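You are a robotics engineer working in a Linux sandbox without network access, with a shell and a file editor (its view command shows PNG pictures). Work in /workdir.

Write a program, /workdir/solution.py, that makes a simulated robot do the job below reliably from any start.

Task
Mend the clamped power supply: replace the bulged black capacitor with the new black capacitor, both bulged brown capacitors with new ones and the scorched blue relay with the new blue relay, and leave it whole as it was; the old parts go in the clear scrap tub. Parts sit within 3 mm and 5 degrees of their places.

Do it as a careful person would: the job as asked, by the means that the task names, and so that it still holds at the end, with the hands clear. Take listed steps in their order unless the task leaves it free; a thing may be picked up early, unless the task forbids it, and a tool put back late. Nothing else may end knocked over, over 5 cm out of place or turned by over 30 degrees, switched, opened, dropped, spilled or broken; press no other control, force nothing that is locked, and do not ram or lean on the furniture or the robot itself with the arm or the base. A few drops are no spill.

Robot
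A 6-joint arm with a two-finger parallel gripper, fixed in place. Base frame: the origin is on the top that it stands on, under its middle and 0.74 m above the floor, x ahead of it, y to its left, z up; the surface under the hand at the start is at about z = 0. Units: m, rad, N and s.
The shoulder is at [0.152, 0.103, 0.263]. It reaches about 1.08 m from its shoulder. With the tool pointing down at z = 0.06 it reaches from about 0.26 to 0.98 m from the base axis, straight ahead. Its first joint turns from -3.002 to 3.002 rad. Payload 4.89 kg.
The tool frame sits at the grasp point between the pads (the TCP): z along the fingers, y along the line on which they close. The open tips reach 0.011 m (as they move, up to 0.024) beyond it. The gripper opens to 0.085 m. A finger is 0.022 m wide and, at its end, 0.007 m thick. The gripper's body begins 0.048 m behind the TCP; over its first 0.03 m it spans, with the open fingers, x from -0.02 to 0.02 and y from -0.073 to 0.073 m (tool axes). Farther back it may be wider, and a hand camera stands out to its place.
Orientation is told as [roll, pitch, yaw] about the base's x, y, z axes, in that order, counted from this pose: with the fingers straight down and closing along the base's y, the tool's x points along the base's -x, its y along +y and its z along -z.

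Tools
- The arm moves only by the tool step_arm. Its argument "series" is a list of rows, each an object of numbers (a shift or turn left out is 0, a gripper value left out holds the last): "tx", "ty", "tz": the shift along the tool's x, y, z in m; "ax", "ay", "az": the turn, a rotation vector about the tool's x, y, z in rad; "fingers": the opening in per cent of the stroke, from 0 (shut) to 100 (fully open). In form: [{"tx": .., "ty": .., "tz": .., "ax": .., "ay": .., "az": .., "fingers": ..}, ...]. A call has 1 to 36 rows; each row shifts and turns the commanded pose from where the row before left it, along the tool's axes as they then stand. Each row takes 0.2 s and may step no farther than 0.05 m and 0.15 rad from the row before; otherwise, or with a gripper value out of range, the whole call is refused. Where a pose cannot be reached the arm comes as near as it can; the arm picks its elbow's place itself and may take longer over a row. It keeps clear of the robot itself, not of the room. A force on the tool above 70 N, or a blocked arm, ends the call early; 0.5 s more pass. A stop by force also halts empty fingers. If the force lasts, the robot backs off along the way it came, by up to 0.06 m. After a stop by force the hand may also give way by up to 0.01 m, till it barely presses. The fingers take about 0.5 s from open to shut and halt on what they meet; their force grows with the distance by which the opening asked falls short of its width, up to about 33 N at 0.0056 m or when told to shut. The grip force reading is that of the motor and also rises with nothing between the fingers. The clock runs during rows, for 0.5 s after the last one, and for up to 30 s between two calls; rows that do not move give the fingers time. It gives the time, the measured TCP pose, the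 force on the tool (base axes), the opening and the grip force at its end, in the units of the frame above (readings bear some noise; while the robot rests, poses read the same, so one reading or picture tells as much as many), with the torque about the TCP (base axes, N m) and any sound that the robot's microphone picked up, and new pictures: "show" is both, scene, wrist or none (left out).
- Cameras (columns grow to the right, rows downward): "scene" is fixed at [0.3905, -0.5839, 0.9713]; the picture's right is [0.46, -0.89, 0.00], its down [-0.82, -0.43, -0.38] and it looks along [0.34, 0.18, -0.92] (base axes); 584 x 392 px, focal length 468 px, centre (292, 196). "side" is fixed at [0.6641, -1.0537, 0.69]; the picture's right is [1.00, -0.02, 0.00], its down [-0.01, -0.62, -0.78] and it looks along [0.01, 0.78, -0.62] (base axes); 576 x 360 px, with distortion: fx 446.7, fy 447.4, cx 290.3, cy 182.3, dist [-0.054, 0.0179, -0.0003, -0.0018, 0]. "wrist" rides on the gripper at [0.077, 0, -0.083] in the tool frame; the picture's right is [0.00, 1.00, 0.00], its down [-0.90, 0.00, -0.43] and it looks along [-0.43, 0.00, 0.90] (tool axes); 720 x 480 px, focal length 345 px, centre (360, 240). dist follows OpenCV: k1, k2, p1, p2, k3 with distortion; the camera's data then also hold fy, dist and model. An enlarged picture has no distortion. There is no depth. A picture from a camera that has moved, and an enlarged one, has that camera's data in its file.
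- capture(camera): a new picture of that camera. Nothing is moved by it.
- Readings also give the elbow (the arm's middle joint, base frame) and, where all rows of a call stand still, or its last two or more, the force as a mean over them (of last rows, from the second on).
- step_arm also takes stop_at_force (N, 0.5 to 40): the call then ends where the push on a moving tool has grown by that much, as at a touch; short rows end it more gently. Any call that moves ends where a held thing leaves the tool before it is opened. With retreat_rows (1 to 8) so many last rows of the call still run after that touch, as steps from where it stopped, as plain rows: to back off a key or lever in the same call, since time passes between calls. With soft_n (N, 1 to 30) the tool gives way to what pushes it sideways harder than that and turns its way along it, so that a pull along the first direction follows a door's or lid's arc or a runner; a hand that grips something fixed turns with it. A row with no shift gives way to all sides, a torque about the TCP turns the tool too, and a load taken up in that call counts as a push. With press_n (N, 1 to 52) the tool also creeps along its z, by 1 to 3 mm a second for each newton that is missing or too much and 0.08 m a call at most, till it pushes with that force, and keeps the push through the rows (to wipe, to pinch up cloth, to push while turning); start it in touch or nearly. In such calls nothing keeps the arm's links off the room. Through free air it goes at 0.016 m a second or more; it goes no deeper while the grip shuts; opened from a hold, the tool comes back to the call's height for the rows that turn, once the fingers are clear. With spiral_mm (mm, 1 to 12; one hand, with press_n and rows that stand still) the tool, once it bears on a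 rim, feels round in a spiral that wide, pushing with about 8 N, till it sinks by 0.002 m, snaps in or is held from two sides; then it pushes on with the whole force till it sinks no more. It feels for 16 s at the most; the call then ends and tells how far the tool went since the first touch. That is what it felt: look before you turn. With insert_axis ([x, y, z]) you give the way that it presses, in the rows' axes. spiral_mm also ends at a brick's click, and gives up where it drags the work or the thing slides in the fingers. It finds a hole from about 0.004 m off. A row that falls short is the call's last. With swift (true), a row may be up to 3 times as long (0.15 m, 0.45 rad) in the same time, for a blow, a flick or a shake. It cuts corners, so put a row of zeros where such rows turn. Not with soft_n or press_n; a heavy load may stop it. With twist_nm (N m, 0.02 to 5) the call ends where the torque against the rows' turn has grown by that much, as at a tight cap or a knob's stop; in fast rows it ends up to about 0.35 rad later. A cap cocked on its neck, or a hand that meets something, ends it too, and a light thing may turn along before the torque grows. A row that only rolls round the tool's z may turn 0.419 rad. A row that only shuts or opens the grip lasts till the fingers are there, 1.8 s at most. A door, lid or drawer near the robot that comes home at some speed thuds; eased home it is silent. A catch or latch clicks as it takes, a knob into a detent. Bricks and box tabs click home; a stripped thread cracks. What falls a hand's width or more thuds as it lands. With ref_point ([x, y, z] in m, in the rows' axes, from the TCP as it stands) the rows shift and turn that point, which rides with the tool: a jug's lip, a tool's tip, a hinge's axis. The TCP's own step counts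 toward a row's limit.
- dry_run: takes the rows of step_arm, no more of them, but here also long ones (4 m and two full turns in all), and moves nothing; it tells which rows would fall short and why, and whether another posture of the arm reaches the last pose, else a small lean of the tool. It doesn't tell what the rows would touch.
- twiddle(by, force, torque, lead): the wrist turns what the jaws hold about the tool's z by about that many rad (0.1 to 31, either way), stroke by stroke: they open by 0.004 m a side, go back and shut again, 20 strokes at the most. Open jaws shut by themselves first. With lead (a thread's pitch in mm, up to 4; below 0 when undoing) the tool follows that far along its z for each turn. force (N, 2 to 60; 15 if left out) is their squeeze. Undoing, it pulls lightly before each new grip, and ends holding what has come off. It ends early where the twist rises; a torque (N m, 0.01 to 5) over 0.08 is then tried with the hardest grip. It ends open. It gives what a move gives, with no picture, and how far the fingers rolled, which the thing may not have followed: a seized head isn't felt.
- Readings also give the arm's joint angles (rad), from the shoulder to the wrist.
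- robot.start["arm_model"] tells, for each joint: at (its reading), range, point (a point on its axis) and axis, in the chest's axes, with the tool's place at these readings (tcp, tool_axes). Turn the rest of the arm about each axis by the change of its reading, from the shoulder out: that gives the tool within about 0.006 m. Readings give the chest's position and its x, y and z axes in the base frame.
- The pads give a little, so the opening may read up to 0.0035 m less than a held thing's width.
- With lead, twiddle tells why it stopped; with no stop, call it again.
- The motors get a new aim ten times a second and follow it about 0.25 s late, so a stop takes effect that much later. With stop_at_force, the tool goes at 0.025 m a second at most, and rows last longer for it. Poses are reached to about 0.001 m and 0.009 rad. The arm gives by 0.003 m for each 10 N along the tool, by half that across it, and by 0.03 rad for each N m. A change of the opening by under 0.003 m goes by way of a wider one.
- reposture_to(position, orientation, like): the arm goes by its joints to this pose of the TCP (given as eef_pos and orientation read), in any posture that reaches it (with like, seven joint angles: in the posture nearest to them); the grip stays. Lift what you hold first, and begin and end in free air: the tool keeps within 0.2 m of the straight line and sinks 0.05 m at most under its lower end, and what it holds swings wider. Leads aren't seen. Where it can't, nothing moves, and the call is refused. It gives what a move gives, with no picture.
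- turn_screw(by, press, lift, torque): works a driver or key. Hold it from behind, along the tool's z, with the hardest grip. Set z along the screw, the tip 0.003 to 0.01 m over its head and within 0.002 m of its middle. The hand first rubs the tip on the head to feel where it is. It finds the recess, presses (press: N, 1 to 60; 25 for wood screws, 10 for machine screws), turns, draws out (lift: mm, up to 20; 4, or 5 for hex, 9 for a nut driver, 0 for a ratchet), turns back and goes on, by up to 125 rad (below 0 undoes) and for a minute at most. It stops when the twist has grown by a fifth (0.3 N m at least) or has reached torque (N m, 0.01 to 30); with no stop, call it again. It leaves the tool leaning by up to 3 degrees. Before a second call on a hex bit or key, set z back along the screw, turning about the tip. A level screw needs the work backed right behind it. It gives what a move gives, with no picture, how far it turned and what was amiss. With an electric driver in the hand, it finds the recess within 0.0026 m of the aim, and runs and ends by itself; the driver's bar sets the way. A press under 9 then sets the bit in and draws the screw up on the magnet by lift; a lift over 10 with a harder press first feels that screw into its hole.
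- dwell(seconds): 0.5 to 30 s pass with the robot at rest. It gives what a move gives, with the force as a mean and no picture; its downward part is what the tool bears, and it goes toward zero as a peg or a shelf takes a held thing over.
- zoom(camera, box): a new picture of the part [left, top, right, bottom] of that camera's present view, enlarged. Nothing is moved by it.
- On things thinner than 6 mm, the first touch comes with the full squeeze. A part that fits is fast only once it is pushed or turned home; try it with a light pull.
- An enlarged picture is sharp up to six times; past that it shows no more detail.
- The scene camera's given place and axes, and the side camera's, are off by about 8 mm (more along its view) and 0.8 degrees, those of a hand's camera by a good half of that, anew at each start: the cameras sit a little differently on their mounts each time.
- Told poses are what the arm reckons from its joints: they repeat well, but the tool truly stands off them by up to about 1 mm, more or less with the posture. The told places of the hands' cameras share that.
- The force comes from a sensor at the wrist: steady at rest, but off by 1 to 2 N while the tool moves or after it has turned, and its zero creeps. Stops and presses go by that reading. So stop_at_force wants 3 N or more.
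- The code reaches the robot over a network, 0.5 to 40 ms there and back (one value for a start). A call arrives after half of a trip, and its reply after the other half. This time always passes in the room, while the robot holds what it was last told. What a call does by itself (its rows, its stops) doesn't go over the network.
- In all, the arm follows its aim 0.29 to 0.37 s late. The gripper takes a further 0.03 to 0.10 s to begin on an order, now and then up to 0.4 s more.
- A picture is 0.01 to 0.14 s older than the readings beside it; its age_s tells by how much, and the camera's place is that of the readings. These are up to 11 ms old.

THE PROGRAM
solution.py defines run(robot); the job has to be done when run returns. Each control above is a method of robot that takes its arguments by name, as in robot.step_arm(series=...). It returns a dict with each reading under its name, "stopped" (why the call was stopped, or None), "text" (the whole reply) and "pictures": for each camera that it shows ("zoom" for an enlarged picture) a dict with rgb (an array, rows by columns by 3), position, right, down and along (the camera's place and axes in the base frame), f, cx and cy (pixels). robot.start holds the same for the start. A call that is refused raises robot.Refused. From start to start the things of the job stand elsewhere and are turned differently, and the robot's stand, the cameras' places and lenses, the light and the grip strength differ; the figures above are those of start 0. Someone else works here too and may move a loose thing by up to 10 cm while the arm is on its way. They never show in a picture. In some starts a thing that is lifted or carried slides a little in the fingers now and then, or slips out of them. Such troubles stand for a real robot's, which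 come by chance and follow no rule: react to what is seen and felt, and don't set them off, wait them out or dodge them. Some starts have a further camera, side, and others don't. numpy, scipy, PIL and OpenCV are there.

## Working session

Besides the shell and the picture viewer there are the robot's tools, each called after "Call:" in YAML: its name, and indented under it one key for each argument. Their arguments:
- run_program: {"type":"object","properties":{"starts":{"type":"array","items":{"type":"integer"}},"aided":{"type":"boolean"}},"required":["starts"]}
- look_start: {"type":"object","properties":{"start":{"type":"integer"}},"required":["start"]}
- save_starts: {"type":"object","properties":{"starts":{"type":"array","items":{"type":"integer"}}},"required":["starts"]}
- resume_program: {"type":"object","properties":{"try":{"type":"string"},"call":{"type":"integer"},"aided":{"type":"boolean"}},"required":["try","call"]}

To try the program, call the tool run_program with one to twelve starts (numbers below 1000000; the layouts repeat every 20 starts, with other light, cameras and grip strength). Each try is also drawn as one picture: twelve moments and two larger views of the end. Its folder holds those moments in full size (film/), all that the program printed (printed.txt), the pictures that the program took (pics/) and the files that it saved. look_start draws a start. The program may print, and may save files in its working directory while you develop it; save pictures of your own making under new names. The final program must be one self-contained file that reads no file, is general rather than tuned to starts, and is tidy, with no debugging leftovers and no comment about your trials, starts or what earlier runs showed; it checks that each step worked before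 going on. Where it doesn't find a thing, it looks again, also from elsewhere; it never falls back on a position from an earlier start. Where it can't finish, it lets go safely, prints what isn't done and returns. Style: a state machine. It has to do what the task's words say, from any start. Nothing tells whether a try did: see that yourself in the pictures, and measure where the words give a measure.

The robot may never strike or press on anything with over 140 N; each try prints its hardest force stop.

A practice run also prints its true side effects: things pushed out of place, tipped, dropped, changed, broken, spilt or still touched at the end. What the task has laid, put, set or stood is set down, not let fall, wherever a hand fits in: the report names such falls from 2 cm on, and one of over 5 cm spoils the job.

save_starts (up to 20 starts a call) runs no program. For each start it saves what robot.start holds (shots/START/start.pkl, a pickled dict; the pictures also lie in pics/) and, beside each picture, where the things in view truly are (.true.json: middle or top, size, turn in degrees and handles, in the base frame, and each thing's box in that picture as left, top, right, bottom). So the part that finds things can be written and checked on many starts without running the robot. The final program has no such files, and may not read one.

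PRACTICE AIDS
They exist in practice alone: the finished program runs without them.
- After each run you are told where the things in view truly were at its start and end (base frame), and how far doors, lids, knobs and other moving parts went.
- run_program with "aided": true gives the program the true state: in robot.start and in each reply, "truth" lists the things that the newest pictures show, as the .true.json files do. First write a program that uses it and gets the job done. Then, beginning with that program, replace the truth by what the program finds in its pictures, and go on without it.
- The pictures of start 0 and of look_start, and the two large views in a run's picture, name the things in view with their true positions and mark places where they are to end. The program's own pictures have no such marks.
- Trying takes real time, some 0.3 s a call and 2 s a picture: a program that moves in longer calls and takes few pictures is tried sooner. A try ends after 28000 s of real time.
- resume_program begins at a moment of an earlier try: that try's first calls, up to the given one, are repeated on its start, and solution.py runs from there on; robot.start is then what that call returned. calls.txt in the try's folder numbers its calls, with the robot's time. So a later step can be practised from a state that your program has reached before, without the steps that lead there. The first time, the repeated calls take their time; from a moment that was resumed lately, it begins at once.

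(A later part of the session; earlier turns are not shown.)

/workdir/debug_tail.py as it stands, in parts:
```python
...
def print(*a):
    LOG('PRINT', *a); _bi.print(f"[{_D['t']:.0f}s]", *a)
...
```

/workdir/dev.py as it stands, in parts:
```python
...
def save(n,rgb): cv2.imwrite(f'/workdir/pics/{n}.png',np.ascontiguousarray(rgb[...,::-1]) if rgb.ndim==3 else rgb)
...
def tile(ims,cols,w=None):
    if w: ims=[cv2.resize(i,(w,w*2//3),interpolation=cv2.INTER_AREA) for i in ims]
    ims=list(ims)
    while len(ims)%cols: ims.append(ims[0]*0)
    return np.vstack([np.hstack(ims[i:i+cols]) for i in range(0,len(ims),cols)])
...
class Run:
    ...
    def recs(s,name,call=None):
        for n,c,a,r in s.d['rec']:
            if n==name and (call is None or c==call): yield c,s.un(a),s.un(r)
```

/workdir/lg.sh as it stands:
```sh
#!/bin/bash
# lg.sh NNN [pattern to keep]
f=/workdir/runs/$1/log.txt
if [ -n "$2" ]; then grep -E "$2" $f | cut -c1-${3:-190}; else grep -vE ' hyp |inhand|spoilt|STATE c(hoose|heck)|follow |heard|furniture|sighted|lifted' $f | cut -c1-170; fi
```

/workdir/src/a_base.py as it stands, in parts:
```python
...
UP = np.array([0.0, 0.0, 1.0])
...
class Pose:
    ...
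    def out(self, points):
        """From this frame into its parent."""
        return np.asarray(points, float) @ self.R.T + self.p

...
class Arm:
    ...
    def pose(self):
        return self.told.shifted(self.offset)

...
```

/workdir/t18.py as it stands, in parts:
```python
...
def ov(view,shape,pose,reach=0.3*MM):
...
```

Call:
run_program:
  starts: [306,310,314,318,323,327,335,351,372,393]
  aided: true

```text
start 306: the program ran to its end; ended at 371 s after 205 calls; force stops 0; side effects: none; picture: runs/018_start306/film.png
truly, at the start (base frame, m): new black capacitor middle [0.683, -0.141, 0.021], turned -155.0 degrees; new brown capacitor middle [0.555, -0.378, 0.018], turned 82.0 degrees; new brown capacitor middle [0.747, -0.461, 0.011], turned 60.0 degrees; new blue relay middle [0.604, -0.501, 0.015], turned -31.0 degrees; bulged black capacitor middle [0.454, -0.168, 0.045], turned -45.0 degrees; bulged brown capacitor middle [0.522, -0.244, 0.042], turned -45.0 degrees; bulged brown capacitor middle [0.545, -0.268, 0.042], turned -45.0 degrees; scorched blue relay middle [0.486, -0.214, 0.04], turned -45.0 degrees; tub top [0.778, -0.275, 0.004], turned -45.0 degrees; new parts block middle [0.682, -0.37, 0.007], turned -38.0 degrees
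truly, at the end (base frame, m): new black capacitor middle [0.454, -0.168, 0.045], turned -45.0 degrees; new brown capacitor middle [0.522, -0.244, 0.042], turned -45.0 degrees; new brown capacitor middle [0.545, -0.268, 0.042], turned -45.0 degrees; new blue relay middle [0.486, -0.214, 0.04], turned -45.0 degrees; bulged black capacitor middle [0.814, -0.299, 0.025], turned -45.0 degrees; bulged brown capacitor middle [0.789, -0.273, 0.022], turned -45.0 degrees; bulged brown capacitor middle [0.776, -0.312, 0.022], turned -135.0 degrees; scorched blue relay middle [0.768, -0.244, 0.019], turned -45.0 degrees; tub top [0.778, -0.276, 0.004], turned -45.0 degrees; new parts block middle [0.682, -0.37, 0.007], turned -38.0 degrees; black knob middle [0.366, 0.016, 0.022], turned -45.0 degrees; clear scrap tub middle [0.778, -0.276, 0.023], turned -45.0 degrees; brass thumb nut middle [0.297, 0.021, 0.021], turned -45.0 degrees; orange blade fuse middle [0.388, 0.057, 0.017], turned -45.0 degrees; black knob middle [0.329, 0.053, 0.022], turned -45.0 degrees; black heat sink middle [0.429, 0.08, 0.026], turned -45.0 degrees
[371s] The power supply is mended.
robot s 371.2 calls 205 pics 61 cpu 42 real 438

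start 310: the program ran to its end; ended at 509 s after 279 calls; force stops 0; side effects: none; picture: runs/018_start310/film.png
truly, at the start (base frame, m): new black capacitor middle [0.712, -0.576, 0.021], turned -33.0 degrees; new brown capacitor middle [0.906, -0.58, 0.018], turned 28.0 degrees; new brown capacitor middle [0.698, -0.248, 0.011], turned 16.0 degrees; new blue relay middle [0.617, -0.515, 0.015], turned 146.0 degrees; bulged black capacitor middle [0.56, -0.274, 0.045], turned -45.0 degrees; bulged brown capacitor middle [0.628, -0.35, 0.042], turned -45.0 degrees; bulged brown capacitor middle [0.651, -0.374, 0.042], turned -45.0 degrees; scorched blue relay middle [0.592, -0.32, 0.04], turned -45.0 degrees; tub top [0.884, -0.381, 0.004], turned -45.0 degrees
truly, at the end (base frame, m): new black capacitor middle [0.56, -0.274, 0.045], turned -45.0 degrees; new brown capacitor middle [0.651, -0.374, 0.042], turned -45.0 degrees; new brown capacitor middle [0.628, -0.351, 0.042], turned -45.0 degrees; new blue relay middle [0.592, -0.32, 0.04], turned -44.0 degrees; bulged black capacitor middle [0.918, -0.41, 0.025], turned -75.0 degrees; bulged brown capacitor middle [0.892, -0.384, 0.022], turned -60.0 degrees; bulged brown capacitor middle [0.876, -0.411, 0.022], turned 30.0 degrees; scorched blue relay middle [0.872, -0.356, 0.019], turned -45.0 degrees; tub top [0.884, -0.382, 0.004], turned -45.0 degrees; new parts block middle [0.782, -0.484, 0.007], turned -45.0 degrees; black knob middle [0.472, -0.09, 0.022], turned -45.0 degrees; clear scrap tub middle [0.884, -0.382, 0.023], turned -45.0 degrees; brass thumb nut middle [0.403, -0.085, 0.021], turned -45.0 degrees; black knob middle [0.435, -0.053, 0.022], turned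 -45.0 degrees; black heat sink middle [0.535, -0.026, 0.026], turned -45.0 degrees; small parts block middle [0.435, -0.053, 0.01], turned -45.0 degrees
[192s] take: the new brown capacitor is not seen where it was
[351s] take: the new brown capacitor is not seen where it was
[509s] The power supply is mended.
robot s 508.8 calls 279 pics 87 cpu 45 real 583

start 314: the program ran to its end; ended at 359 s after 201 calls; force stops 0; side effects: none; picture: runs/018_start314/film.png
truly, at the start (base frame, m): new black capacitor middle [0.727, -0.338, 0.015], turned -50.0 degrees; new brown capacitor middle [0.646, -0.355, 0.018], turned -114.0 degrees; new brown capacitor middle [0.607, -0.498, 0.018], turned -142.0 degrees; new blue relay middle [0.82, -0.496, 0.015], turned 59.0 degrees; bulged black capacitor middle [0.489, -0.203, 0.045], turned -45.0 degrees; bulged brown capacitor middle [0.557, -0.28, 0.042], turned -45.0 degrees; bulged brown capacitor middle [0.581, -0.303, 0.042], turned -45.0 degrees; scorched blue relay middle [0.521, -0.249, 0.04], turned -45.0 degrees; tub top [0.817, -0.308, 0.004], turned -47.0 degrees; black knob middle [0.401, -0.019, 0.022], turned -45.0 degrees; wing nut middle [0.369, -0.051, 0.023], turned -45.0 degrees; black heat sink middle [0.465, 0.045, 0.026], turned -45.0 degrees; orange blade fuse middle [0.424, 0.022, 0.017], turned -45.0 degrees; white spacer middle [0.342, -0.087, 0.02], turned -45.0 degrees; black knob middle [0.364, 0.018, 0.022], turned -45.0 degrees; brass thumb nut middle [0.332, -0.014, 0.021], turned -45.0 degrees
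truly, at the end (base frame, m): new black capacitor middle [0.49, -0.204, 0.045], turned -45.0 degrees; new brown capacitor middle [0.557, -0.28, 0.042], turned -45.0 degrees; new brown capacitor middle [0.581, -0.303, 0.042], turned -45.0 degrees; new blue relay middle [0.521, -0.249, 0.04], turned -45.0 degrees; bulged black capacitor middle [0.851, -0.332, 0.025], turned -48.0 degrees; bulged brown capacitor middle [0.827, -0.306, 0.022], turned -47.0 degrees; bulged brown capacitor middle [0.813, -0.344, 0.022], turned -138.0 degrees; scorched blue relay middle [0.807, -0.276, 0.019], turned -47.0 degrees; tub top [0.817, -0.308, 0.004], turned -47.0 degrees; new parts block middle [0.71, -0.424, 0.007], turned -50.0 degrees; black knob middle [0.401, -0.019, 0.022], turned -45.0 degrees; clear scrap tub middle [0.817, -0.308, 0.023], turned -47.0 degrees; black knob middle [0.364, 0.018, 0.022], turned -45.0 degrees; black heat sink middle [0.465, 0.045, 0.026], turned -45.0 degrees; small parts block middle [0.364, 0.018, 0.01], turned -45.0 degrees; blue filter capacitor middle [0.428, 0.081, 0.026], turned -45.0 degrees
[359s] The power supply is mended.
robot s 358.8 calls 201 pics 59 cpu 32 real 427

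start 318: the program ran to its end; ended at 321 s after 185 calls; force stops 0; side effects: none; picture: runs/018_start318/film.png
truly, at the start (base frame, m): new black capacitor middle [0.447, -0.267, 0.015], turned 145.0 degrees; new brown capacitor middle [0.528, -0.448, 0.018], turned 19.0 degrees; new brown capacitor middle [0.767, -0.507, 0.018], turned 52.0 degrees; new blue relay middle [0.626, -0.5, 0.015], turned -11.0 degrees; bulged black capacitor middle [0.489, -0.203, 0.045], turned -45.0 degrees; bulged brown capacitor middle [0.557, -0.28, 0.042], turned -45.0 degrees; bulged brown capacitor middle [0.581, -0.303, 0.042], turned -45.0 degrees; scorched blue relay middle [0.521, -0.249, 0.04], turned -45.0 degrees; tub top [0.813, -0.311, 0.004], turned -45.0 degrees; black knob middle [0.401, -0.019, 0.022], turned -45.0 degrees; wing nut middle [0.369, -0.051, 0.023], turned -45.0 degrees; white spacer middle [0.342, -0.087, 0.02], turned -45.0 degrees; black heat sink middle [0.465, 0.045, 0.026], turned -45.0 degrees; orange blade fuse middle [0.424, 0.022, 0.017], turned -45.0 degrees; leaflet middle [0.776, -0.014, 0.133], turned -47.0 degrees; white spacer middle [0.314, -0.06, 0.02], turned -45.0 degrees
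truly, at the end (base frame, m): new black capacitor middle [0.489, -0.203, 0.045], turned -45.0 degrees; new brown capacitor middle [0.557, -0.28, 0.042], turned -45.0 degrees; new brown capacitor middle [0.581, -0.303, 0.042], turned -45.0 degrees; new blue relay middle [0.521, -0.249, 0.04], turned -45.0 degrees; bulged black capacitor middle [0.846, -0.338, 0.025], turned -45.0 degrees; bulged brown capacitor middle [0.85, -0.301, 0.022], turned 45.0 degrees; bulged brown capacitor middle [0.812, -0.348, 0.022], turned -135.0 degrees; scorched blue relay middle [0.807, -0.309, 0.019], turned -45.0 degrees; tub top [0.813, -0.311, 0.004], turned -45.0 degrees; new parts block middle [0.711, -0.413, 0.007], turned -45.0 degrees; black knob middle [0.401, -0.019, 0.022], turned -45.0 degrees; clear scrap tub middle [0.813, -0.311, 0.023], turned -45.0 degrees; black knob middle [0.364, 0.018, 0.022], turned -45.0 degrees; black heat sink middle [0.465, 0.045, 0.026], turned -45.0 degrees; small parts block middle [0.364, 0.018, 0.01], turned -45.0 degrees; leaflet middle [0.776, -0.014, 0.133], turned -47.0 degrees
[321s] The power supply is mended.
robot s 320.9 calls 185 pics 56 cpu 25 real 387

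start 323: the program ran to its end; ended at 429 s after 240 calls; force stops 0; side effects: none; picture: runs/018_start323/film.png
truly, at the start (base frame, m): new black capacitor middle [0.388, -0.204, 0.015], turned -80.0 degrees; new brown capacitor middle [0.793, -0.358, 0.018], turned 141.0 degrees; new brown capacitor middle [0.483, -0.376, 0.018], turned 82.0 degrees; new blue relay middle [0.422, -0.279, 0.015], turned -101.0 degrees; bulged black capacitor middle [0.419, -0.133, 0.045], turned -45.0 degrees; bulged brown capacitor middle [0.486, -0.209, 0.042], turned -45.0 degrees; bulged brown capacitor middle [0.51, -0.233, 0.042], turned -45.0 degrees; scorched blue relay middle [0.45, -0.179, 0.04], turned -45.0 degrees; tub top [0.742, -0.24, 0.004], turned -45.0 degrees
truly, at the end (base frame, m): new black capacitor middle [0.419, -0.133, 0.045], turned -45.0 degrees; new brown capacitor middle [0.51, -0.233, 0.042], turned -45.0 degrees; new brown capacitor middle [0.487, -0.209, 0.042], turned -45.0 degrees; new blue relay middle [0.45, -0.179, 0.04], turned -45.0 degrees; bulged black capacitor middle [0.778, -0.263, 0.025], turned -45.0 degrees; bulged brown capacitor middle [0.753, -0.239, 0.022], turned -45.0 degrees; bulged brown capacitor middle [0.74, -0.278, 0.022], turned -135.0 degrees; scorched blue relay middle [0.727, -0.213, 0.019], turned -45.0 degrees; tub top [0.743, -0.24, 0.004], turned -45.0 degrees; new parts block middle [0.64, -0.343, 0.007], turned -45.0 degrees; black knob middle [0.33, 0.052, 0.022], turned -45.0 degrees; clear scrap tub middle [0.743, -0.24, 0.023], turned -45.0 degrees; black knob middle [0.293, 0.088, 0.022], turned -45.0 degrees; black heat sink middle [0.394, 0.115, 0.026], turned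 -45.0 degrees; small parts block middle [0.293, 0.088, 0.01], turned -45.0 degrees; blue filter capacitor middle [0.357, 0.152, 0.026], turned -45.0 degrees
[225s] take: the new brown capacitor is not seen where it was
[429s] The power supply is mended.
robot s 428.9 calls 240 pics 73 cpu 40 real 517

start 327: the program ran to its end; ended at 348 s after 187 calls; force stops 0; side effects: none; picture: runs/018_start327/film.png
truly, at the start (base frame, m): new black capacitor middle [0.709, -0.336, 0.015], turned -78.0 degrees; new brown capacitor middle [0.793, -0.196, 0.018], turned 120.0 degrees; new brown capacitor middle [0.795, -0.554, 0.018], turned 28.0 degrees; new blue relay middle [0.586, -0.406, 0.015], turned -4.0 degrees; bulged black capacitor middle [0.525, -0.239, 0.045], turned -45.0 degrees; bulged brown capacitor middle [0.593, -0.315, 0.042], turned -45.0 degrees; bulged brown capacitor middle [0.616, -0.339, 0.042], turned -45.0 degrees; scorched blue relay middle [0.556, -0.285, 0.04], turned -45.0 degrees; tub top [0.849, -0.346, 0.004], turned -45.0 degrees; white spacer middle [0.377, -0.123, 0.02], turned -45.0 degrees; wing nut middle [0.404, -0.086, 0.023], turned -45.0 degrees; white spacer middle [0.35, -0.095, 0.02], turned -45.0 degrees; black knob middle [0.436, -0.054, 0.022], turned -45.0 degrees; new parts block middle [0.746, -0.449, 0.007], turned -45.0 degrees; brass thumb nut middle [0.368, -0.049, 0.021], turned -45.0 degrees; white spacer middle [0.322, -0.068, 0.02], turned -45.0 degrees
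truly, at the end (base frame, m): new black capacitor middle [0.525, -0.239, 0.045], turned -45.0 degrees; new brown capacitor middle [0.593, -0.315, 0.042], turned -45.0 degrees; new brown capacitor middle [0.616, -0.339, 0.042], turned -45.0 degrees; new blue relay middle [0.556, -0.285, 0.04], turned -45.0 degrees; bulged black capacitor middle [0.881, -0.374, 0.025], turned -45.0 degrees; bulged brown capacitor middle [0.884, -0.336, 0.022], turned -135.0 degrees; bulged brown capacitor middle [0.847, -0.383, 0.022], turned -135.0 degrees; scorched blue relay middle [0.843, -0.346, 0.019], turned -45.0 degrees; tub top [0.849, -0.347, 0.004], turned -45.0 degrees; new parts block middle [0.746, -0.449, 0.007], turned -45.0 degrees; white spacer middle [0.377, -0.123, 0.02], turned -45.0 degrees; wing nut middle [0.404, -0.086, 0.023], turned -45.0 degrees; white spacer middle [0.35, -0.095, 0.02], turned -45.0 degrees; black knob middle [0.436, -0.054, 0.022], turned -45.0 degrees; clear scrap tub middle [0.849, -0.347, 0.023], turned -45.0 degrees; brass thumb nut middle [0.368, -0.049, 0.021], turned -45.0 degrees
[348s] The power supply is mended.
robot s 348.1 calls 187 pics 56 cpu 16 real 398

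start 335: the program ran to its end; ended at 340 s after 186 calls; force stops 0; side effects: none; picture: runs/018_start335/film.png
truly, at the start (base frame, m): new black capacitor middle [0.492, -0.218, 0.015], turned 55.0 degrees; new brown capacitor middle [0.598, -0.467, 0.018], turned 143.0 degrees; new brown capacitor middle [0.832, -0.589, 0.018], turned 32.0 degrees; new blue relay middle [0.663, -0.49, 0.015], turned -57.0 degrees; bulged black capacitor middle [0.56, -0.274, 0.045], turned -45.0 degrees; bulged brown capacitor middle [0.628, -0.351, 0.042], turned -45.0 degrees; bulged brown capacitor middle [0.651, -0.374, 0.042], turned -45.0 degrees; scorched blue relay middle [0.592, -0.32, 0.04], turned -45.0 degrees; tub top [0.884, -0.382, 0.004], turned -45.0 degrees; white spacer middle [0.413, -0.158, 0.02], turned -45.0 degrees; wing nut middle [0.44, -0.122, 0.023], turned -45.0 degrees; black knob middle [0.472, -0.09, 0.022], turned -45.0 degrees; white spacer middle [0.385, -0.13, 0.02], turned -45.0 degrees; orange blade fuse middle [0.494, -0.049, 0.017], turned -45.0 degrees; black heat sink middle [0.535, -0.026, 0.026], turned -45.0 degrees; brass thumb nut middle [0.403, -0.085, 0.021], turned -45.0 degrees
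truly, at the end (base frame, m): new black capacitor middle [0.56, -0.274, 0.045], turned -45.0 degrees; new brown capacitor middle [0.628, -0.351, 0.042], turned -45.0 degrees; new brown capacitor middle [0.651, -0.374, 0.042], turned -45.0 degrees; new blue relay middle [0.592, -0.32, 0.04], turned -45.0 degrees; bulged black capacitor middle [0.917, -0.411, 0.025], turned -75.0 degrees; bulged brown capacitor middle [0.891, -0.384, 0.022], turned -60.0 degrees; bulged brown capacitor middle [0.866, -0.36, 0.022], turned -60.0 degrees; scorched blue relay middle [0.857, -0.394, 0.019], turned -135.0 degrees; tub top [0.884, -0.382, 0.004], turned -45.0 degrees; new parts block middle [0.781, -0.484, 0.007], turned -45.0 degrees; white spacer middle [0.413, -0.158, 0.02], turned -45.0 degrees; wing nut middle [0.44, -0.122, 0.023], turned -45.0 degrees; white spacer middle [0.385, -0.13, 0.02], turned -45.0 degrees; black knob middle [0.472, -0.09, 0.022], turned -45.0 degrees; clear scrap tub middle [0.884, -0.382, 0.023], turned -45.0 degrees; brass thumb nut middle [0.403, -0.085, 0.021], turned -45.0 degrees
[340s] The power supply is mended.
robot s 340.3 calls 186 pics 56 cpu 21 real 394

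start 351: the program ran to its end; ended at 355 s after 204 calls; force stops 0; side effects: none; picture: runs/018_start351/film.png
truly, at the start (base frame, m): new black capacitor middle [0.795, -0.559, 0.021], turned -94.0 degrees; new brown capacitor middle [0.628, -0.536, 0.018], turned 66.0 degrees; new brown capacitor middle [0.641, -0.486, 0.018], turned -17.0 degrees; new blue relay middle [0.898, -0.453, 0.015], turned -36.0 degrees; bulged black capacitor middle [0.525, -0.239, 0.045], turned -45.0 degrees; bulged brown capacitor middle [0.593, -0.315, 0.042], turned -45.0 degrees; bulged brown capacitor middle [0.616, -0.339, 0.042], turned -45.0 degrees; scorched blue relay middle [0.556, -0.285, 0.04], turned -45.0 degrees; tub top [0.849, -0.346, 0.004], turned -45.0 degrees; leaflet middle [0.844, -0.062, 0.133], turned -46.0 degrees; black heat sink middle [0.5, 0.009, 0.026], turned -45.0 degrees; orange blade fuse middle [0.459, -0.013, 0.017], turned -45.0 degrees; black knob middle [0.436, -0.054, 0.022], turned -45.0 degrees; blue filter capacitor middle [0.463, 0.046, 0.026], turned -45.0 degrees; wing nut middle [0.404, -0.086, 0.023], turned -45.0 degrees; black knob middle [0.4, -0.018, 0.022], turned -45.0 degrees
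truly, at the end (base frame, m): new black capacitor middle [0.525, -0.239, 0.045], turned -45.0 degrees; new brown capacitor middle [0.616, -0.339, 0.042], turned -45.0 degrees; new brown capacitor middle [0.593, -0.315, 0.042], turned -45.0 degrees; new blue relay middle [0.556, -0.285, 0.04], turned -45.0 degrees; bulged black capacitor middle [0.879, -0.374, 0.025], turned -45.0 degrees; bulged brown capacitor middle [0.859, -0.344, 0.022], turned -45.0 degrees; bulged brown capacitor middle [0.838, -0.382, 0.022], turned -135.0 degrees; scorched blue relay middle [0.834, -0.319, 0.019], turned -45.0 degrees; tub top [0.849, -0.347, 0.004], turned -45.0 degrees; new parts block middle [0.746, -0.449, 0.007], turned -45.0 degrees; wing nut middle [0.404, -0.086, 0.023], turned -45.0 degrees; black knob middle [0.436, -0.054, 0.022], turned -45.0 degrees; clear scrap tub middle [0.849, -0.347, 0.023], turned -45.0 degrees; brass thumb nut middle [0.368, -0.049, 0.021], turned -45.0 degrees; black knob middle [0.4, -0.018, 0.022], turned -45.0 degrees; black heat sink middle [0.5, 0.009, 0.026], turned -45.0 degrees
[148s] take: the new brown capacitor is not seen where it was
[355s] The power supply is mended.
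robot s 355.1 calls 204 pics 65 cpu 26 real 424

start 372: the program ran to its end; ended at 415 s after 229 calls; force stops 0; side effects: none; picture: runs/018_start372/film.png
truly, at the start (base frame, m): new black capacitor middle [0.706, -0.555, 0.021], turned 35.0 degrees; new brown capacitor middle [0.554, -0.507, 0.018], turned 22.0 degrees; new brown capacitor middle [0.642, -0.468, 0.018], turned -92.0 degrees; new blue relay middle [0.758, -0.353, 0.015], turned 178.0 degrees; bulged black capacitor middle [0.56, -0.274, 0.045], turned -45.0 degrees; bulged brown capacitor middle [0.628, -0.35, 0.042], turned -45.0 degrees; bulged brown capacitor middle [0.651, -0.374, 0.042], turned -45.0 degrees; scorched blue relay middle [0.592, -0.32, 0.04], turned -45.0 degrees; tub top [0.884, -0.381, 0.004], turned -45.0 degrees; white spacer middle [0.413, -0.158, 0.02], turned -45.0 degrees; white spacer middle [0.385, -0.13, 0.02], turned -45.0 degrees; white spacer middle [0.357, -0.103, 0.02], turned -45.0 degrees; wing nut middle [0.44, -0.121, 0.023], turned -45.0 degrees; brass thumb nut middle [0.403, -0.085, 0.021], turned -45.0 degrees; white spacer middle [0.33, -0.075, 0.02], turned -45.0 degrees; black knob middle [0.472, -0.09, 0.022], turned -45.0 degrees
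truly, at the end (base frame, m): new black capacitor middle [0.56, -0.274, 0.045], turned -45.0 degrees; new brown capacitor middle [0.651, -0.374, 0.042], turned -45.0 degrees; new brown capacitor middle [0.628, -0.35, 0.042], turned -45.0 degrees; new blue relay middle [0.592, -0.32, 0.04], turned -44.0 degrees; bulged black capacitor middle [0.917, -0.41, 0.025], turned -78.0 degrees; bulged brown capacitor middle [0.891, -0.385, 0.022], turned -61.0 degrees; bulged brown capacitor middle [0.866, -0.359, 0.022], turned -60.0 degrees; scorched blue relay middle [0.856, -0.393, 0.019], turned -135.0 degrees; tub top [0.884, -0.381, 0.004], turned -45.0 degrees; new parts block middle [0.782, -0.484, 0.007], turned -45.0 degrees; black knob middle [0.472, -0.09, 0.022], turned -45.0 degrees; clear scrap tub middle [0.884, -0.381, 0.023], turned -45.0 degrees; black knob middle [0.435, -0.053, 0.022], turned -45.0 degrees; black heat sink middle [0.535, -0.026, 0.026], turned -45.0 degrees; small parts block middle [0.435, -0.053, 0.01], turned -45.0 degrees; blue filter capacitor middle [0.499, 0.011, 0.026], turned -45.0 degrees
[120s] insert: the new black capacitor slipped out
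[415s] The power supply is mended.
robot s 415.1 calls 229 pics 69 cpu 31 real 499

start 393: the program ran to its end; ended at 351 s after 199 calls; force stops 0; side effects: none; picture: runs/018_start393/film.png
truly, at the start (base frame, m): new black capacitor middle [1.085, 0.248, 0.021], turned -97.0 degrees; new brown capacitor middle [0.758, 0.09, 0.018], turned 59.0 degrees; new brown capacitor middle [1.004, 0.216, 0.018], turned -73.0 degrees; new blue relay middle [0.66, 0.386, 0.015], turned -177.0 degrees; bulged black capacitor middle [0.59, 0.202, 0.045], turned 0.0 degrees; bulged brown capacitor middle [0.692, 0.196, 0.042], turned 0.0 degrees; bulged brown capacitor middle [0.725, 0.196, 0.042], turned 0.0 degrees; scorched blue relay middle [0.645, 0.192, 0.04], turned 0.0 degrees; tub top [0.895, 0.355, 0.004], turned 0.0 degrees; white spacer middle [0.403, 0.18, 0.02], turned 0.0 degrees; white spacer middle [0.364, 0.18, 0.02], turned 0.0 degrees; white spacer middle [0.325, 0.18, 0.02], turned 0.0 degrees
truly, at the end (base frame, m): new black capacitor middle [0.59, 0.202, 0.045], turned 0.0 degrees; new brown capacitor middle [0.692, 0.196, 0.042], turned 0.0 degrees; new brown capacitor middle [0.725, 0.196, 0.042], turned 0.0 degrees; new blue relay middle [0.645, 0.192, 0.04], turned 0.0 degrees; bulged black capacitor middle [0.937, 0.358, 0.025], turned -30.0 degrees; bulged brown capacitor middle [0.901, 0.358, 0.022], turned -12.0 degrees; bulged brown capacitor middle [0.865, 0.358, 0.022], turned -15.0 degrees; scorched blue relay middle [0.882, 0.327, 0.019], turned -90.0 degrees; tub top [0.895, 0.355, 0.004], turned 0.0 degrees; new parts block middle [0.895, 0.21, 0.007], turned 0.0 degrees; white spacer middle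 [0.403, 0.18, 0.02], turned 0.0 degrees; wing nut middle [0.397, 0.225, 0.023], turned 0.0 degrees; white spacer middle [0.364, 0.18, 0.02], turned 0.0 degrees; black knob middle [0.397, 0.27, 0.022], turned 0.0 degrees; clear scrap tub middle [0.895, 0.355, 0.023], turned 0.0 degrees; brass thumb nut middle [0.345, 0.225, 0.021], turned 0.0 degrees
[351s] The power supply is mended.
robot s 350.9 calls 199 pics 57 cpu 16 real 413
```

```bash
cd /workdir && N=7 python flag.py 018 | cut -c1-150; ./lg.sh 018_start310 'PRINT|found new brown|follow brown|grasp |held|lifted|set down' 150 | sed -n '12,40p'
```

```text
018_start306
  c35 found new black capacitor loose [ 88.7 191.2  23.6] ax[-0.001, 0.0, 1.0] yaw-109.6 TRUE new  d[ 1.8 -1.3 -0.2] dyaw0.6 tilt0
  c55 found new brown capacitor loose [362.9  10.1  11. ] ax[0.968, 0.25, 0.012] yaw-171.4 TRUE new  d[ 1.7 -1.6  0.2] dyaw83.7 tilt90
  c103 held [46.4  3.5 90.9] ax[0.003, -0.017, 1.0] yaw0.1 TRUE new  d[ 1.4 -1.5  1.1] dyaw0.2 tilt1
  c189 held [ 0.   0.8 86.2] ax[-0.006, -0.002, 1.0] yaw0.1 TRUE new  d[ 1.6 -1.7 -0.1] dyaw0.3 tilt1
018_start310
  c90 tub 0.73 3.1
  c102 set down [ 0.15 -0.8   3.43] [0.3 0.  0.7] True
  c106 follow brown capacitor 0.08 0.13 1.0
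  c106 PRINT take: the new brown capacitor is not seen where it was
  c139 held [  19.3 -130.4   50.5] ax[-0.009, -0.011, 1.0] yaw0.5 TRUE new  d[1.1 1.8 1.1] dyaw-1.3 tilt5
  c182 held [  27.4 -136.7   44.6] ax[0.141, -0.149, 0.979] yaw16.1 TRUE new  d[  1.4 -11.8  -6.8] dyaw4.2 tilt0
  c186 set down [ 0.56  0.14 -3.73] [-0.1  0.4  0. ] True
018_start314
  c64 follow black capacitor 0.42 0.41 0.37
018_start318
018_start323
  c72 held [ 200.6 -220.9   42.9] ax[-1.0, -0.016, 0.014] yaw-175.8 TRUE new  d[ 2.2 -1.1 -3.7] dyaw-85.7 tilt91
  c122 follow brown capacitor 0.01 0.01 1.0
  c122 PRINT take: the new brown capacitor is not seen where it was
018_start327
  c143 socket [-0.24  0.17 -0.  ] 0.35 -5.633990578831338
018_start335
018_start351
  c71 press [ 1.32 -0.07 -0.72] [ 0.5 -0.7  0.9] heard: snap True dt3
  c87 follow brown capacitor 0.01 0.02 1.0
  c87 PRINT take: the new brown capacitor is not seen where it was
  c113 centre [-1.89 -0.24 -0.01]
018_start372
  c55 set down [-0.05  0.07  3.38] [0.8 0.5 0.3] True
  c67 stopped stopped in row 8: the held thing left the tool; the commanded pose is now the measured one
  c67 PRINT insert: the new black capacitor slipped out
018_start393
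  c53 tub 0.61 3.4
[141s c79 p31] grasp 22 6 15 False [-3.28 -0.88 -1.32]
[148s c83 p31] lifted 0.0216 [ 0.3 -0.3 -0.6] heard: pop
[157s c87 p32] set down [0.39 0.6  0.44] [-0.2 -0.2  0.2] True
[160s c90 p33] grasp 22 6 45 False [ -3.84 -15.68   7.56]
[165s c92 p34] follow brown capacitor 0.64 0.72 1.0
[165s c92 p34] grasp 29 2 35 False [  1.58 -19.18   4.13]
[172s c95 p35] follow brown capacitor 0.65 0.39 1.0
[176s c98 p35] lifted 0.022 [ 0.1  0.  -1. ] 
[185s c102 p36] set down [ 0.15 -0.8   3.43] [0.3 0.  0.7] True
[188s c104 p36] grasp 22 6 0 True [ 0.    0.   -0.87]
[192s c106 p37] follow brown capacitor 0.08 0.13 1.0
[192s c106 p37] PRINT take: the new brown capacitor is not seen where it was
[235s c129 p47] found new brown capacitor loose [  19.6 -149.5   10.3] ax[0.236, -0.971, 0.02] yaw-71.5 TRUE new  d[ 1.4 -0.5 -0.2] dyaw-85.4 tilt90
[235s c129 p47] grasp 22 6 45 False [-3.75 15.58  1.68]
[248s c131 p48] follow brown capacitor 0.77 0.82 1.0
[248s c131 p48] grasp 22 6 45 False [-3.52 15.83  1.49]
[259s c134 p49] follow brown capacitor 0.78 0.83 1.0
[262s c137 p49] lifted 0.0216 [-0.1  0.  -0.7] 
[266s c139 p50] held [  19.3 -130.4   50.5] ax[-0.009, -0.011, 1.0] yaw0.5 TRUE new  d[1.1 1.8 1.1] dyaw-1.3 tilt5
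[271s c142 p50] set down [-0.33  0.18  1.45] [-0.5 -0.1  0.9] True
[274s c144 p50] grasp 22 6 0 True [ 0.    0.   -0.87]
[278s c146 p51] follow brown capacitor 0.85 0.94 1.0
[278s c146 p51] grasp 22 6 0 True [-0.   -0.   -0.87]
[283s c149 p52] follow brown capacitor 0.97 0.97 1.0
[286s c152 p52] lifted 0.022 [-0.1  0.1 -0.5] 
[288s c154 p53] held [46.6  3.2 89.8] ax[-0.009, -0.009, 1.0] yaw0.1 TRUE new  d[0.8 0.2 1.3] dyaw0.2 tilt0
[294s c157 p53] set down [ 0.19 -0.29 -0.23] [ 0.6 -0.9 -0.6] True
[297s c158 p53] stopped stopped in row 3: it sank and bears again, or is held from two sides; the commanded pose is now the measured one
[300s c161 p54] grasp 22 6 15 False [-3.28 -0.88 -1.32]
```

```bash
cd /workdir && cat > t40.py <<'EOF'
from t9 import *
# when did the furniture truly move
for run in sys.argv[1:]:
    R=Run(run); last={}
    for c,(n,k,o) in enumerate(R.calls):
        for t in o.get('truth') or []:
            if t['name'] in ('new parts block','clear scrap tub','leaflet') and 'centre' in t:
                p=np.array(t['centre'][:2]+[np.radians(t['yaw'])*0.06])
                if t['name'] in last and np.linalg.norm(p-last[t['name']][1])>0.0012: print(run,t['name'],'between calls',last[t['name']][0],c,np.round((p-last[t['name']][1])*1e3,1))
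                last[t['name']]=(c,p)
EOF
python t40.py $(ls runs | grep -E '^01[4568]_'); ./lg.sh 018_start314 'STATE take|grasp |centre|lifted|furniture' 130 | sed -n 1,30p
```

```text
015_start154 clear scrap tub between calls 67 68 [2. 1. 0.]
016_start234 new parts block between calls 72 73 [-1. 10.  1.]
016_start234 clear scrap tub between calls 72 73 [ 0.  1. -1.]
016_start234 clear scrap tub between calls 74 75 [ 1.  1. -1.]
[47s c30 p15] furniture (250, 163) [250. 167.   0.] -2 0.73
[47s c30 p15] furniture (250, 18) [257.  10.  -0.] -5 0.99
[47s c30 p15] furniture (100, 300) [ 90. 289.   0.] -1 0.87
[92s c51 p25] STATE take old black capacitor
[92s c51 p25] grasp 30 6 0 False [-0.    0.   -6.62]
[102s c55 p25] lifted 0.03 [ 0.1  0.2 -1.2] heard: pop
[114s c62 p27] STATE take new black capacitor
[114s c62 p27] grasp 30 6 0 False [  0.48  12.37 -17.38]
[124s c64 p28] grasp 30 6 0 False [  0.48  12.37 -17.38]
[131s c67 p29] centre [0. 0. 0.]
[135s c69 p29] lifted 0.0291 [ 0.  -0.2 -0.6] 
[147s c76 p30] STATE take new black capacitor
[147s c76 p30] grasp 30 6 45 False [11.45 -1.78 -5.92]
[154s c78 p31] grasp 30 6 45 False [11.29 -2.35 -5.87]
[163s c81 p32] centre [-0.39  0.45 -0.  ]
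[167s c84 p32] lifted 0.0297 [ 0.4 -0.7 -0.9] 
[179s c91 p33] STATE take new black capacitor
[179s c91 p33] grasp 30 6 0 True [-0.    0.   -6.62]
[182s c93 p34] grasp 30 6 0 True [ 0.    0.   -6.62]
[186s c96 p35] centre [-0.39 -0.05  0.03]
[190s c99 p35] lifted 0.03 [-0.1 -0.1 -0.1] 
[205s c108 p37] STATE take old brown capacitor
[205s c108 p37] grasp 22 6 0 False [-0.   -0.   -0.87]
[213s c112 p37] lifted 0.0219 [ 0.1 -0.5  0.4] heard: pop
[225s c119 p39] STATE take new brown capacitor
[225s c119 p39] grasp 22 6 0 True [-0.   -0.    9.13]
[228s c121 p40] grasp 22 6 0 True [ 0.   -0.    9.13]
[233s c124 p41] centre [-0.47  0.08  0.01]
[237s c127 p41] lifted 0.0219 [-1.  -0.3 -0.4] 
[252s c136 p43] STATE take old brown capacitor
```

```bash
cd /workdir && grep -E ' c1(7[0-9]|8[0-9]|9[0-2]) ' runs/018_start310/log.txt | cut -c1-230 | grep -v hyp; cat t25.py; cat t18.py | head -30
```

```text
[320s c172 p56] tub 0.64 2.9
[320s c172 p56] STATE choose old brown capacitor
[320s c172 p56] STATE take new brown capacitor
[320s c172 p56] grasp 22 6 35 False [-5.32  5.32 -3.24]
[325s c174 p57] follow brown capacitor 0.8 0.82 1.0
[325s c174 p57] sighted [406.4  37.3  21. ] ax[-0.0, -0.0, 1.0] yaw72.6 TRUE new  d[ 1.9 -0.4  0.5] dyaw-0.2 tilt0
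[325s c174 p57] grasp 22 6 35 False [-5.32  5.32 -3.24]
[330s c177 p58] follow brown capacitor 0.63 0.63 1.0
[330s c177 p58] sighted [407.1  37.6  21. ] ax[-0.0, 0.0, 1.0] yaw72.5 TRUE new  d[ 2.5 -0.6  0.5] dyaw-0.3 tilt0
[330s c177 p58] centre [ 0.67 -0.28  0.02]
[333s c180 p58] lifted 0.022 [ 0.  -0.1 -0.5] 
[333s c180 p58] STATE restage new brown capacitor
[337s c182 p59]   inhand [([0.0, -0.1, -0.0], np.float64(-0.0), np.float64(0.29)), ([0.4, -0.1, 0.3], np.float64(-0.2), np.float64(0.28)), ([-7.0, -0.3, 13.7], np.float64(11.8), np.float64(0.56))]
[337s c182 p59] held [  27.4 -136.7   44.6] ax[0.141, -0.149, 0.979] yaw16.1 TRUE new  d[  1.4 -11.8  -6.8] dyaw4.2 tilt0
[344s c186 p59] set down [ 0.56  0.14 -3.73] [-0.1  0.4  0. ] True
[347s c188 p59] STATE choose new brown capacitor
[347s c188 p59] STATE take new brown capacitor
[347s c188 p59] grasp 22 6 0 True [-0.    0.   -0.87]
[351s c190 p60] follow brown capacitor 0.03 0.09 1.0
[351s c190 p60] PRINT take: the new brown capacitor is not seen where it was
[351s c190 p60] STATE recover new brown capacitor
[352s c191 p60] STATE choose new brown capacitor
[352s c191 p60] STATE survey new brown capacitor
from dev import *
import os
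for run in sys.argv[1:]:
    R=Run(os.path.basename(run)); out=''
    for c,a,r in R.recs('follow_held'):
        k,p,v,ax=a
        T=[t for t in R.calls[c-1][2].get('truth') or [] if 'centre' in t and 'new '+k.name==t['name']]
        q=follow_held(k,p,v,ax)
        if not T or not r or not q: out+=f' {k.name[:3]} {bool(T)},{bool(r)},{bool(q)};'; continue
        t=min(T,key=lambda t:np.linalg.norm(t['centre']-p.p))
        if t['tilt']>45: continue
        e=[np.degrees(wrap(x.yaw-np.radians(t['yaw']))) for x in (r,q)]
        out+=f' {k.name[:3]} {e[0]:.1f}>{e[1]:.1f} y{(q.p-p.p)@ax[:,1]*1e3:.1f} t{np.degrees(np.arccos(min(1,q.R[2,2]))):.0f}/{t["tilt"]} {k.whole.score(q,[v]):.2f};'
    print(os.path.basename(run)[4:],out,flush=True)
from dev import *
def ov(view,shape,pose,reach=0.3*MM):
    points,across,cue,weight=shape.trace(pose,view)
    sides=[view.pixels(points+s*reach*across) for s in (1,-1)]
    hi,lo=(log_colour(sample(view.smooth(pose.p,reach/3),s)) for s in sides)
    rise=np.tanh(np.einsum('ni,ni->n',hi-lo,cue)/0.25)
    px=view.pixels(points); c=px.mean(0); h=int(np.ptp(px,axis=0).max()*0.62)
    k=450/(2*h)
    im=cv2.warpAffine(view.rgb,np.array([[k,0,225-k*c[0]],[0,k,225-k*c[1]]]),(450,450),flags=cv2.INTER_CUBIC)
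    im=np.clip(im*1.4,0,255).astype(np.uint8)
    for q,r,s in zip(px,rise,view.sees(points)):
        cv2.circle(im,tuple(int(x) for x in ((q-c)*k+225)),1,(0,0,255) if not s else (0,255,0) if r>0.5 else (255,255,0) if r>0.15 else (255,0,255),-1)
    return im
if __name__=='__main__':
    ims=[]
    R=Run('013_start15')
    for c,a,r in R.recs('recognise',136):
        for v in a[0]: ims.append(ov(r[0].whole.aligned(r[1],v,.3*MM,GIVE),r[0].whole,r[1]))
    for cc in (252,264,268):
      for c,a,r in [x for x in R.recs("recognise",cc) if x[2]]:
        for v in a[0]: ims.append(ov(r[0].whole.aligned(r[1],v,.3*MM,GIVE),r[0].whole,r[1]))
    save('a',tile(ims,4))
```

```bash
cd /workdir && cat > t41.py <<'EOF'
from t18 import *
R=Run('018_start310'); ims=[]
for c,a,r in R.recs('follow_held',182):
    k,p,v,ax=a
    ims+=[cv2.resize(v.rgb,(675,450))[:,112:562],ov(v,k.whole,p),ov(v,k.whole,r)]
    T=[t for t in R.calls[c-1][2].get('truth') or [] if 'centre' in t and 'new '+k.name==t['name']]
    print(T, p.out(-k.length/2*UP), r.out(-k.length/2*UP), v.pose.p, np.degrees(p.yaw))
save('a',tile(ims,3))
EOF
python t41.py
```

```text
[{'name': 'new brown capacitor', 'centre': [0.515, -0.424, 0.049], 'size': [0.022, 0.022, 0.036], 'yaw': -33.0, 'tilt': 0, 'foot_top_z': [0.031, 0.067]}, {'name': 'new brown capacitor', 'centre': [0.628, -0.351, 0.042], 'size': [0.022, 0.022, 0.036], 'yaw': -45.0, 'tilt': 1, 'foot_top_z': [0.024, 0.06]}] [ 0.5165 -0.426   0.049 ] [ 0.5164 -0.4358  0.0422] [ 0.5146 -0.3051  0.0926] -44.579163652581435
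```

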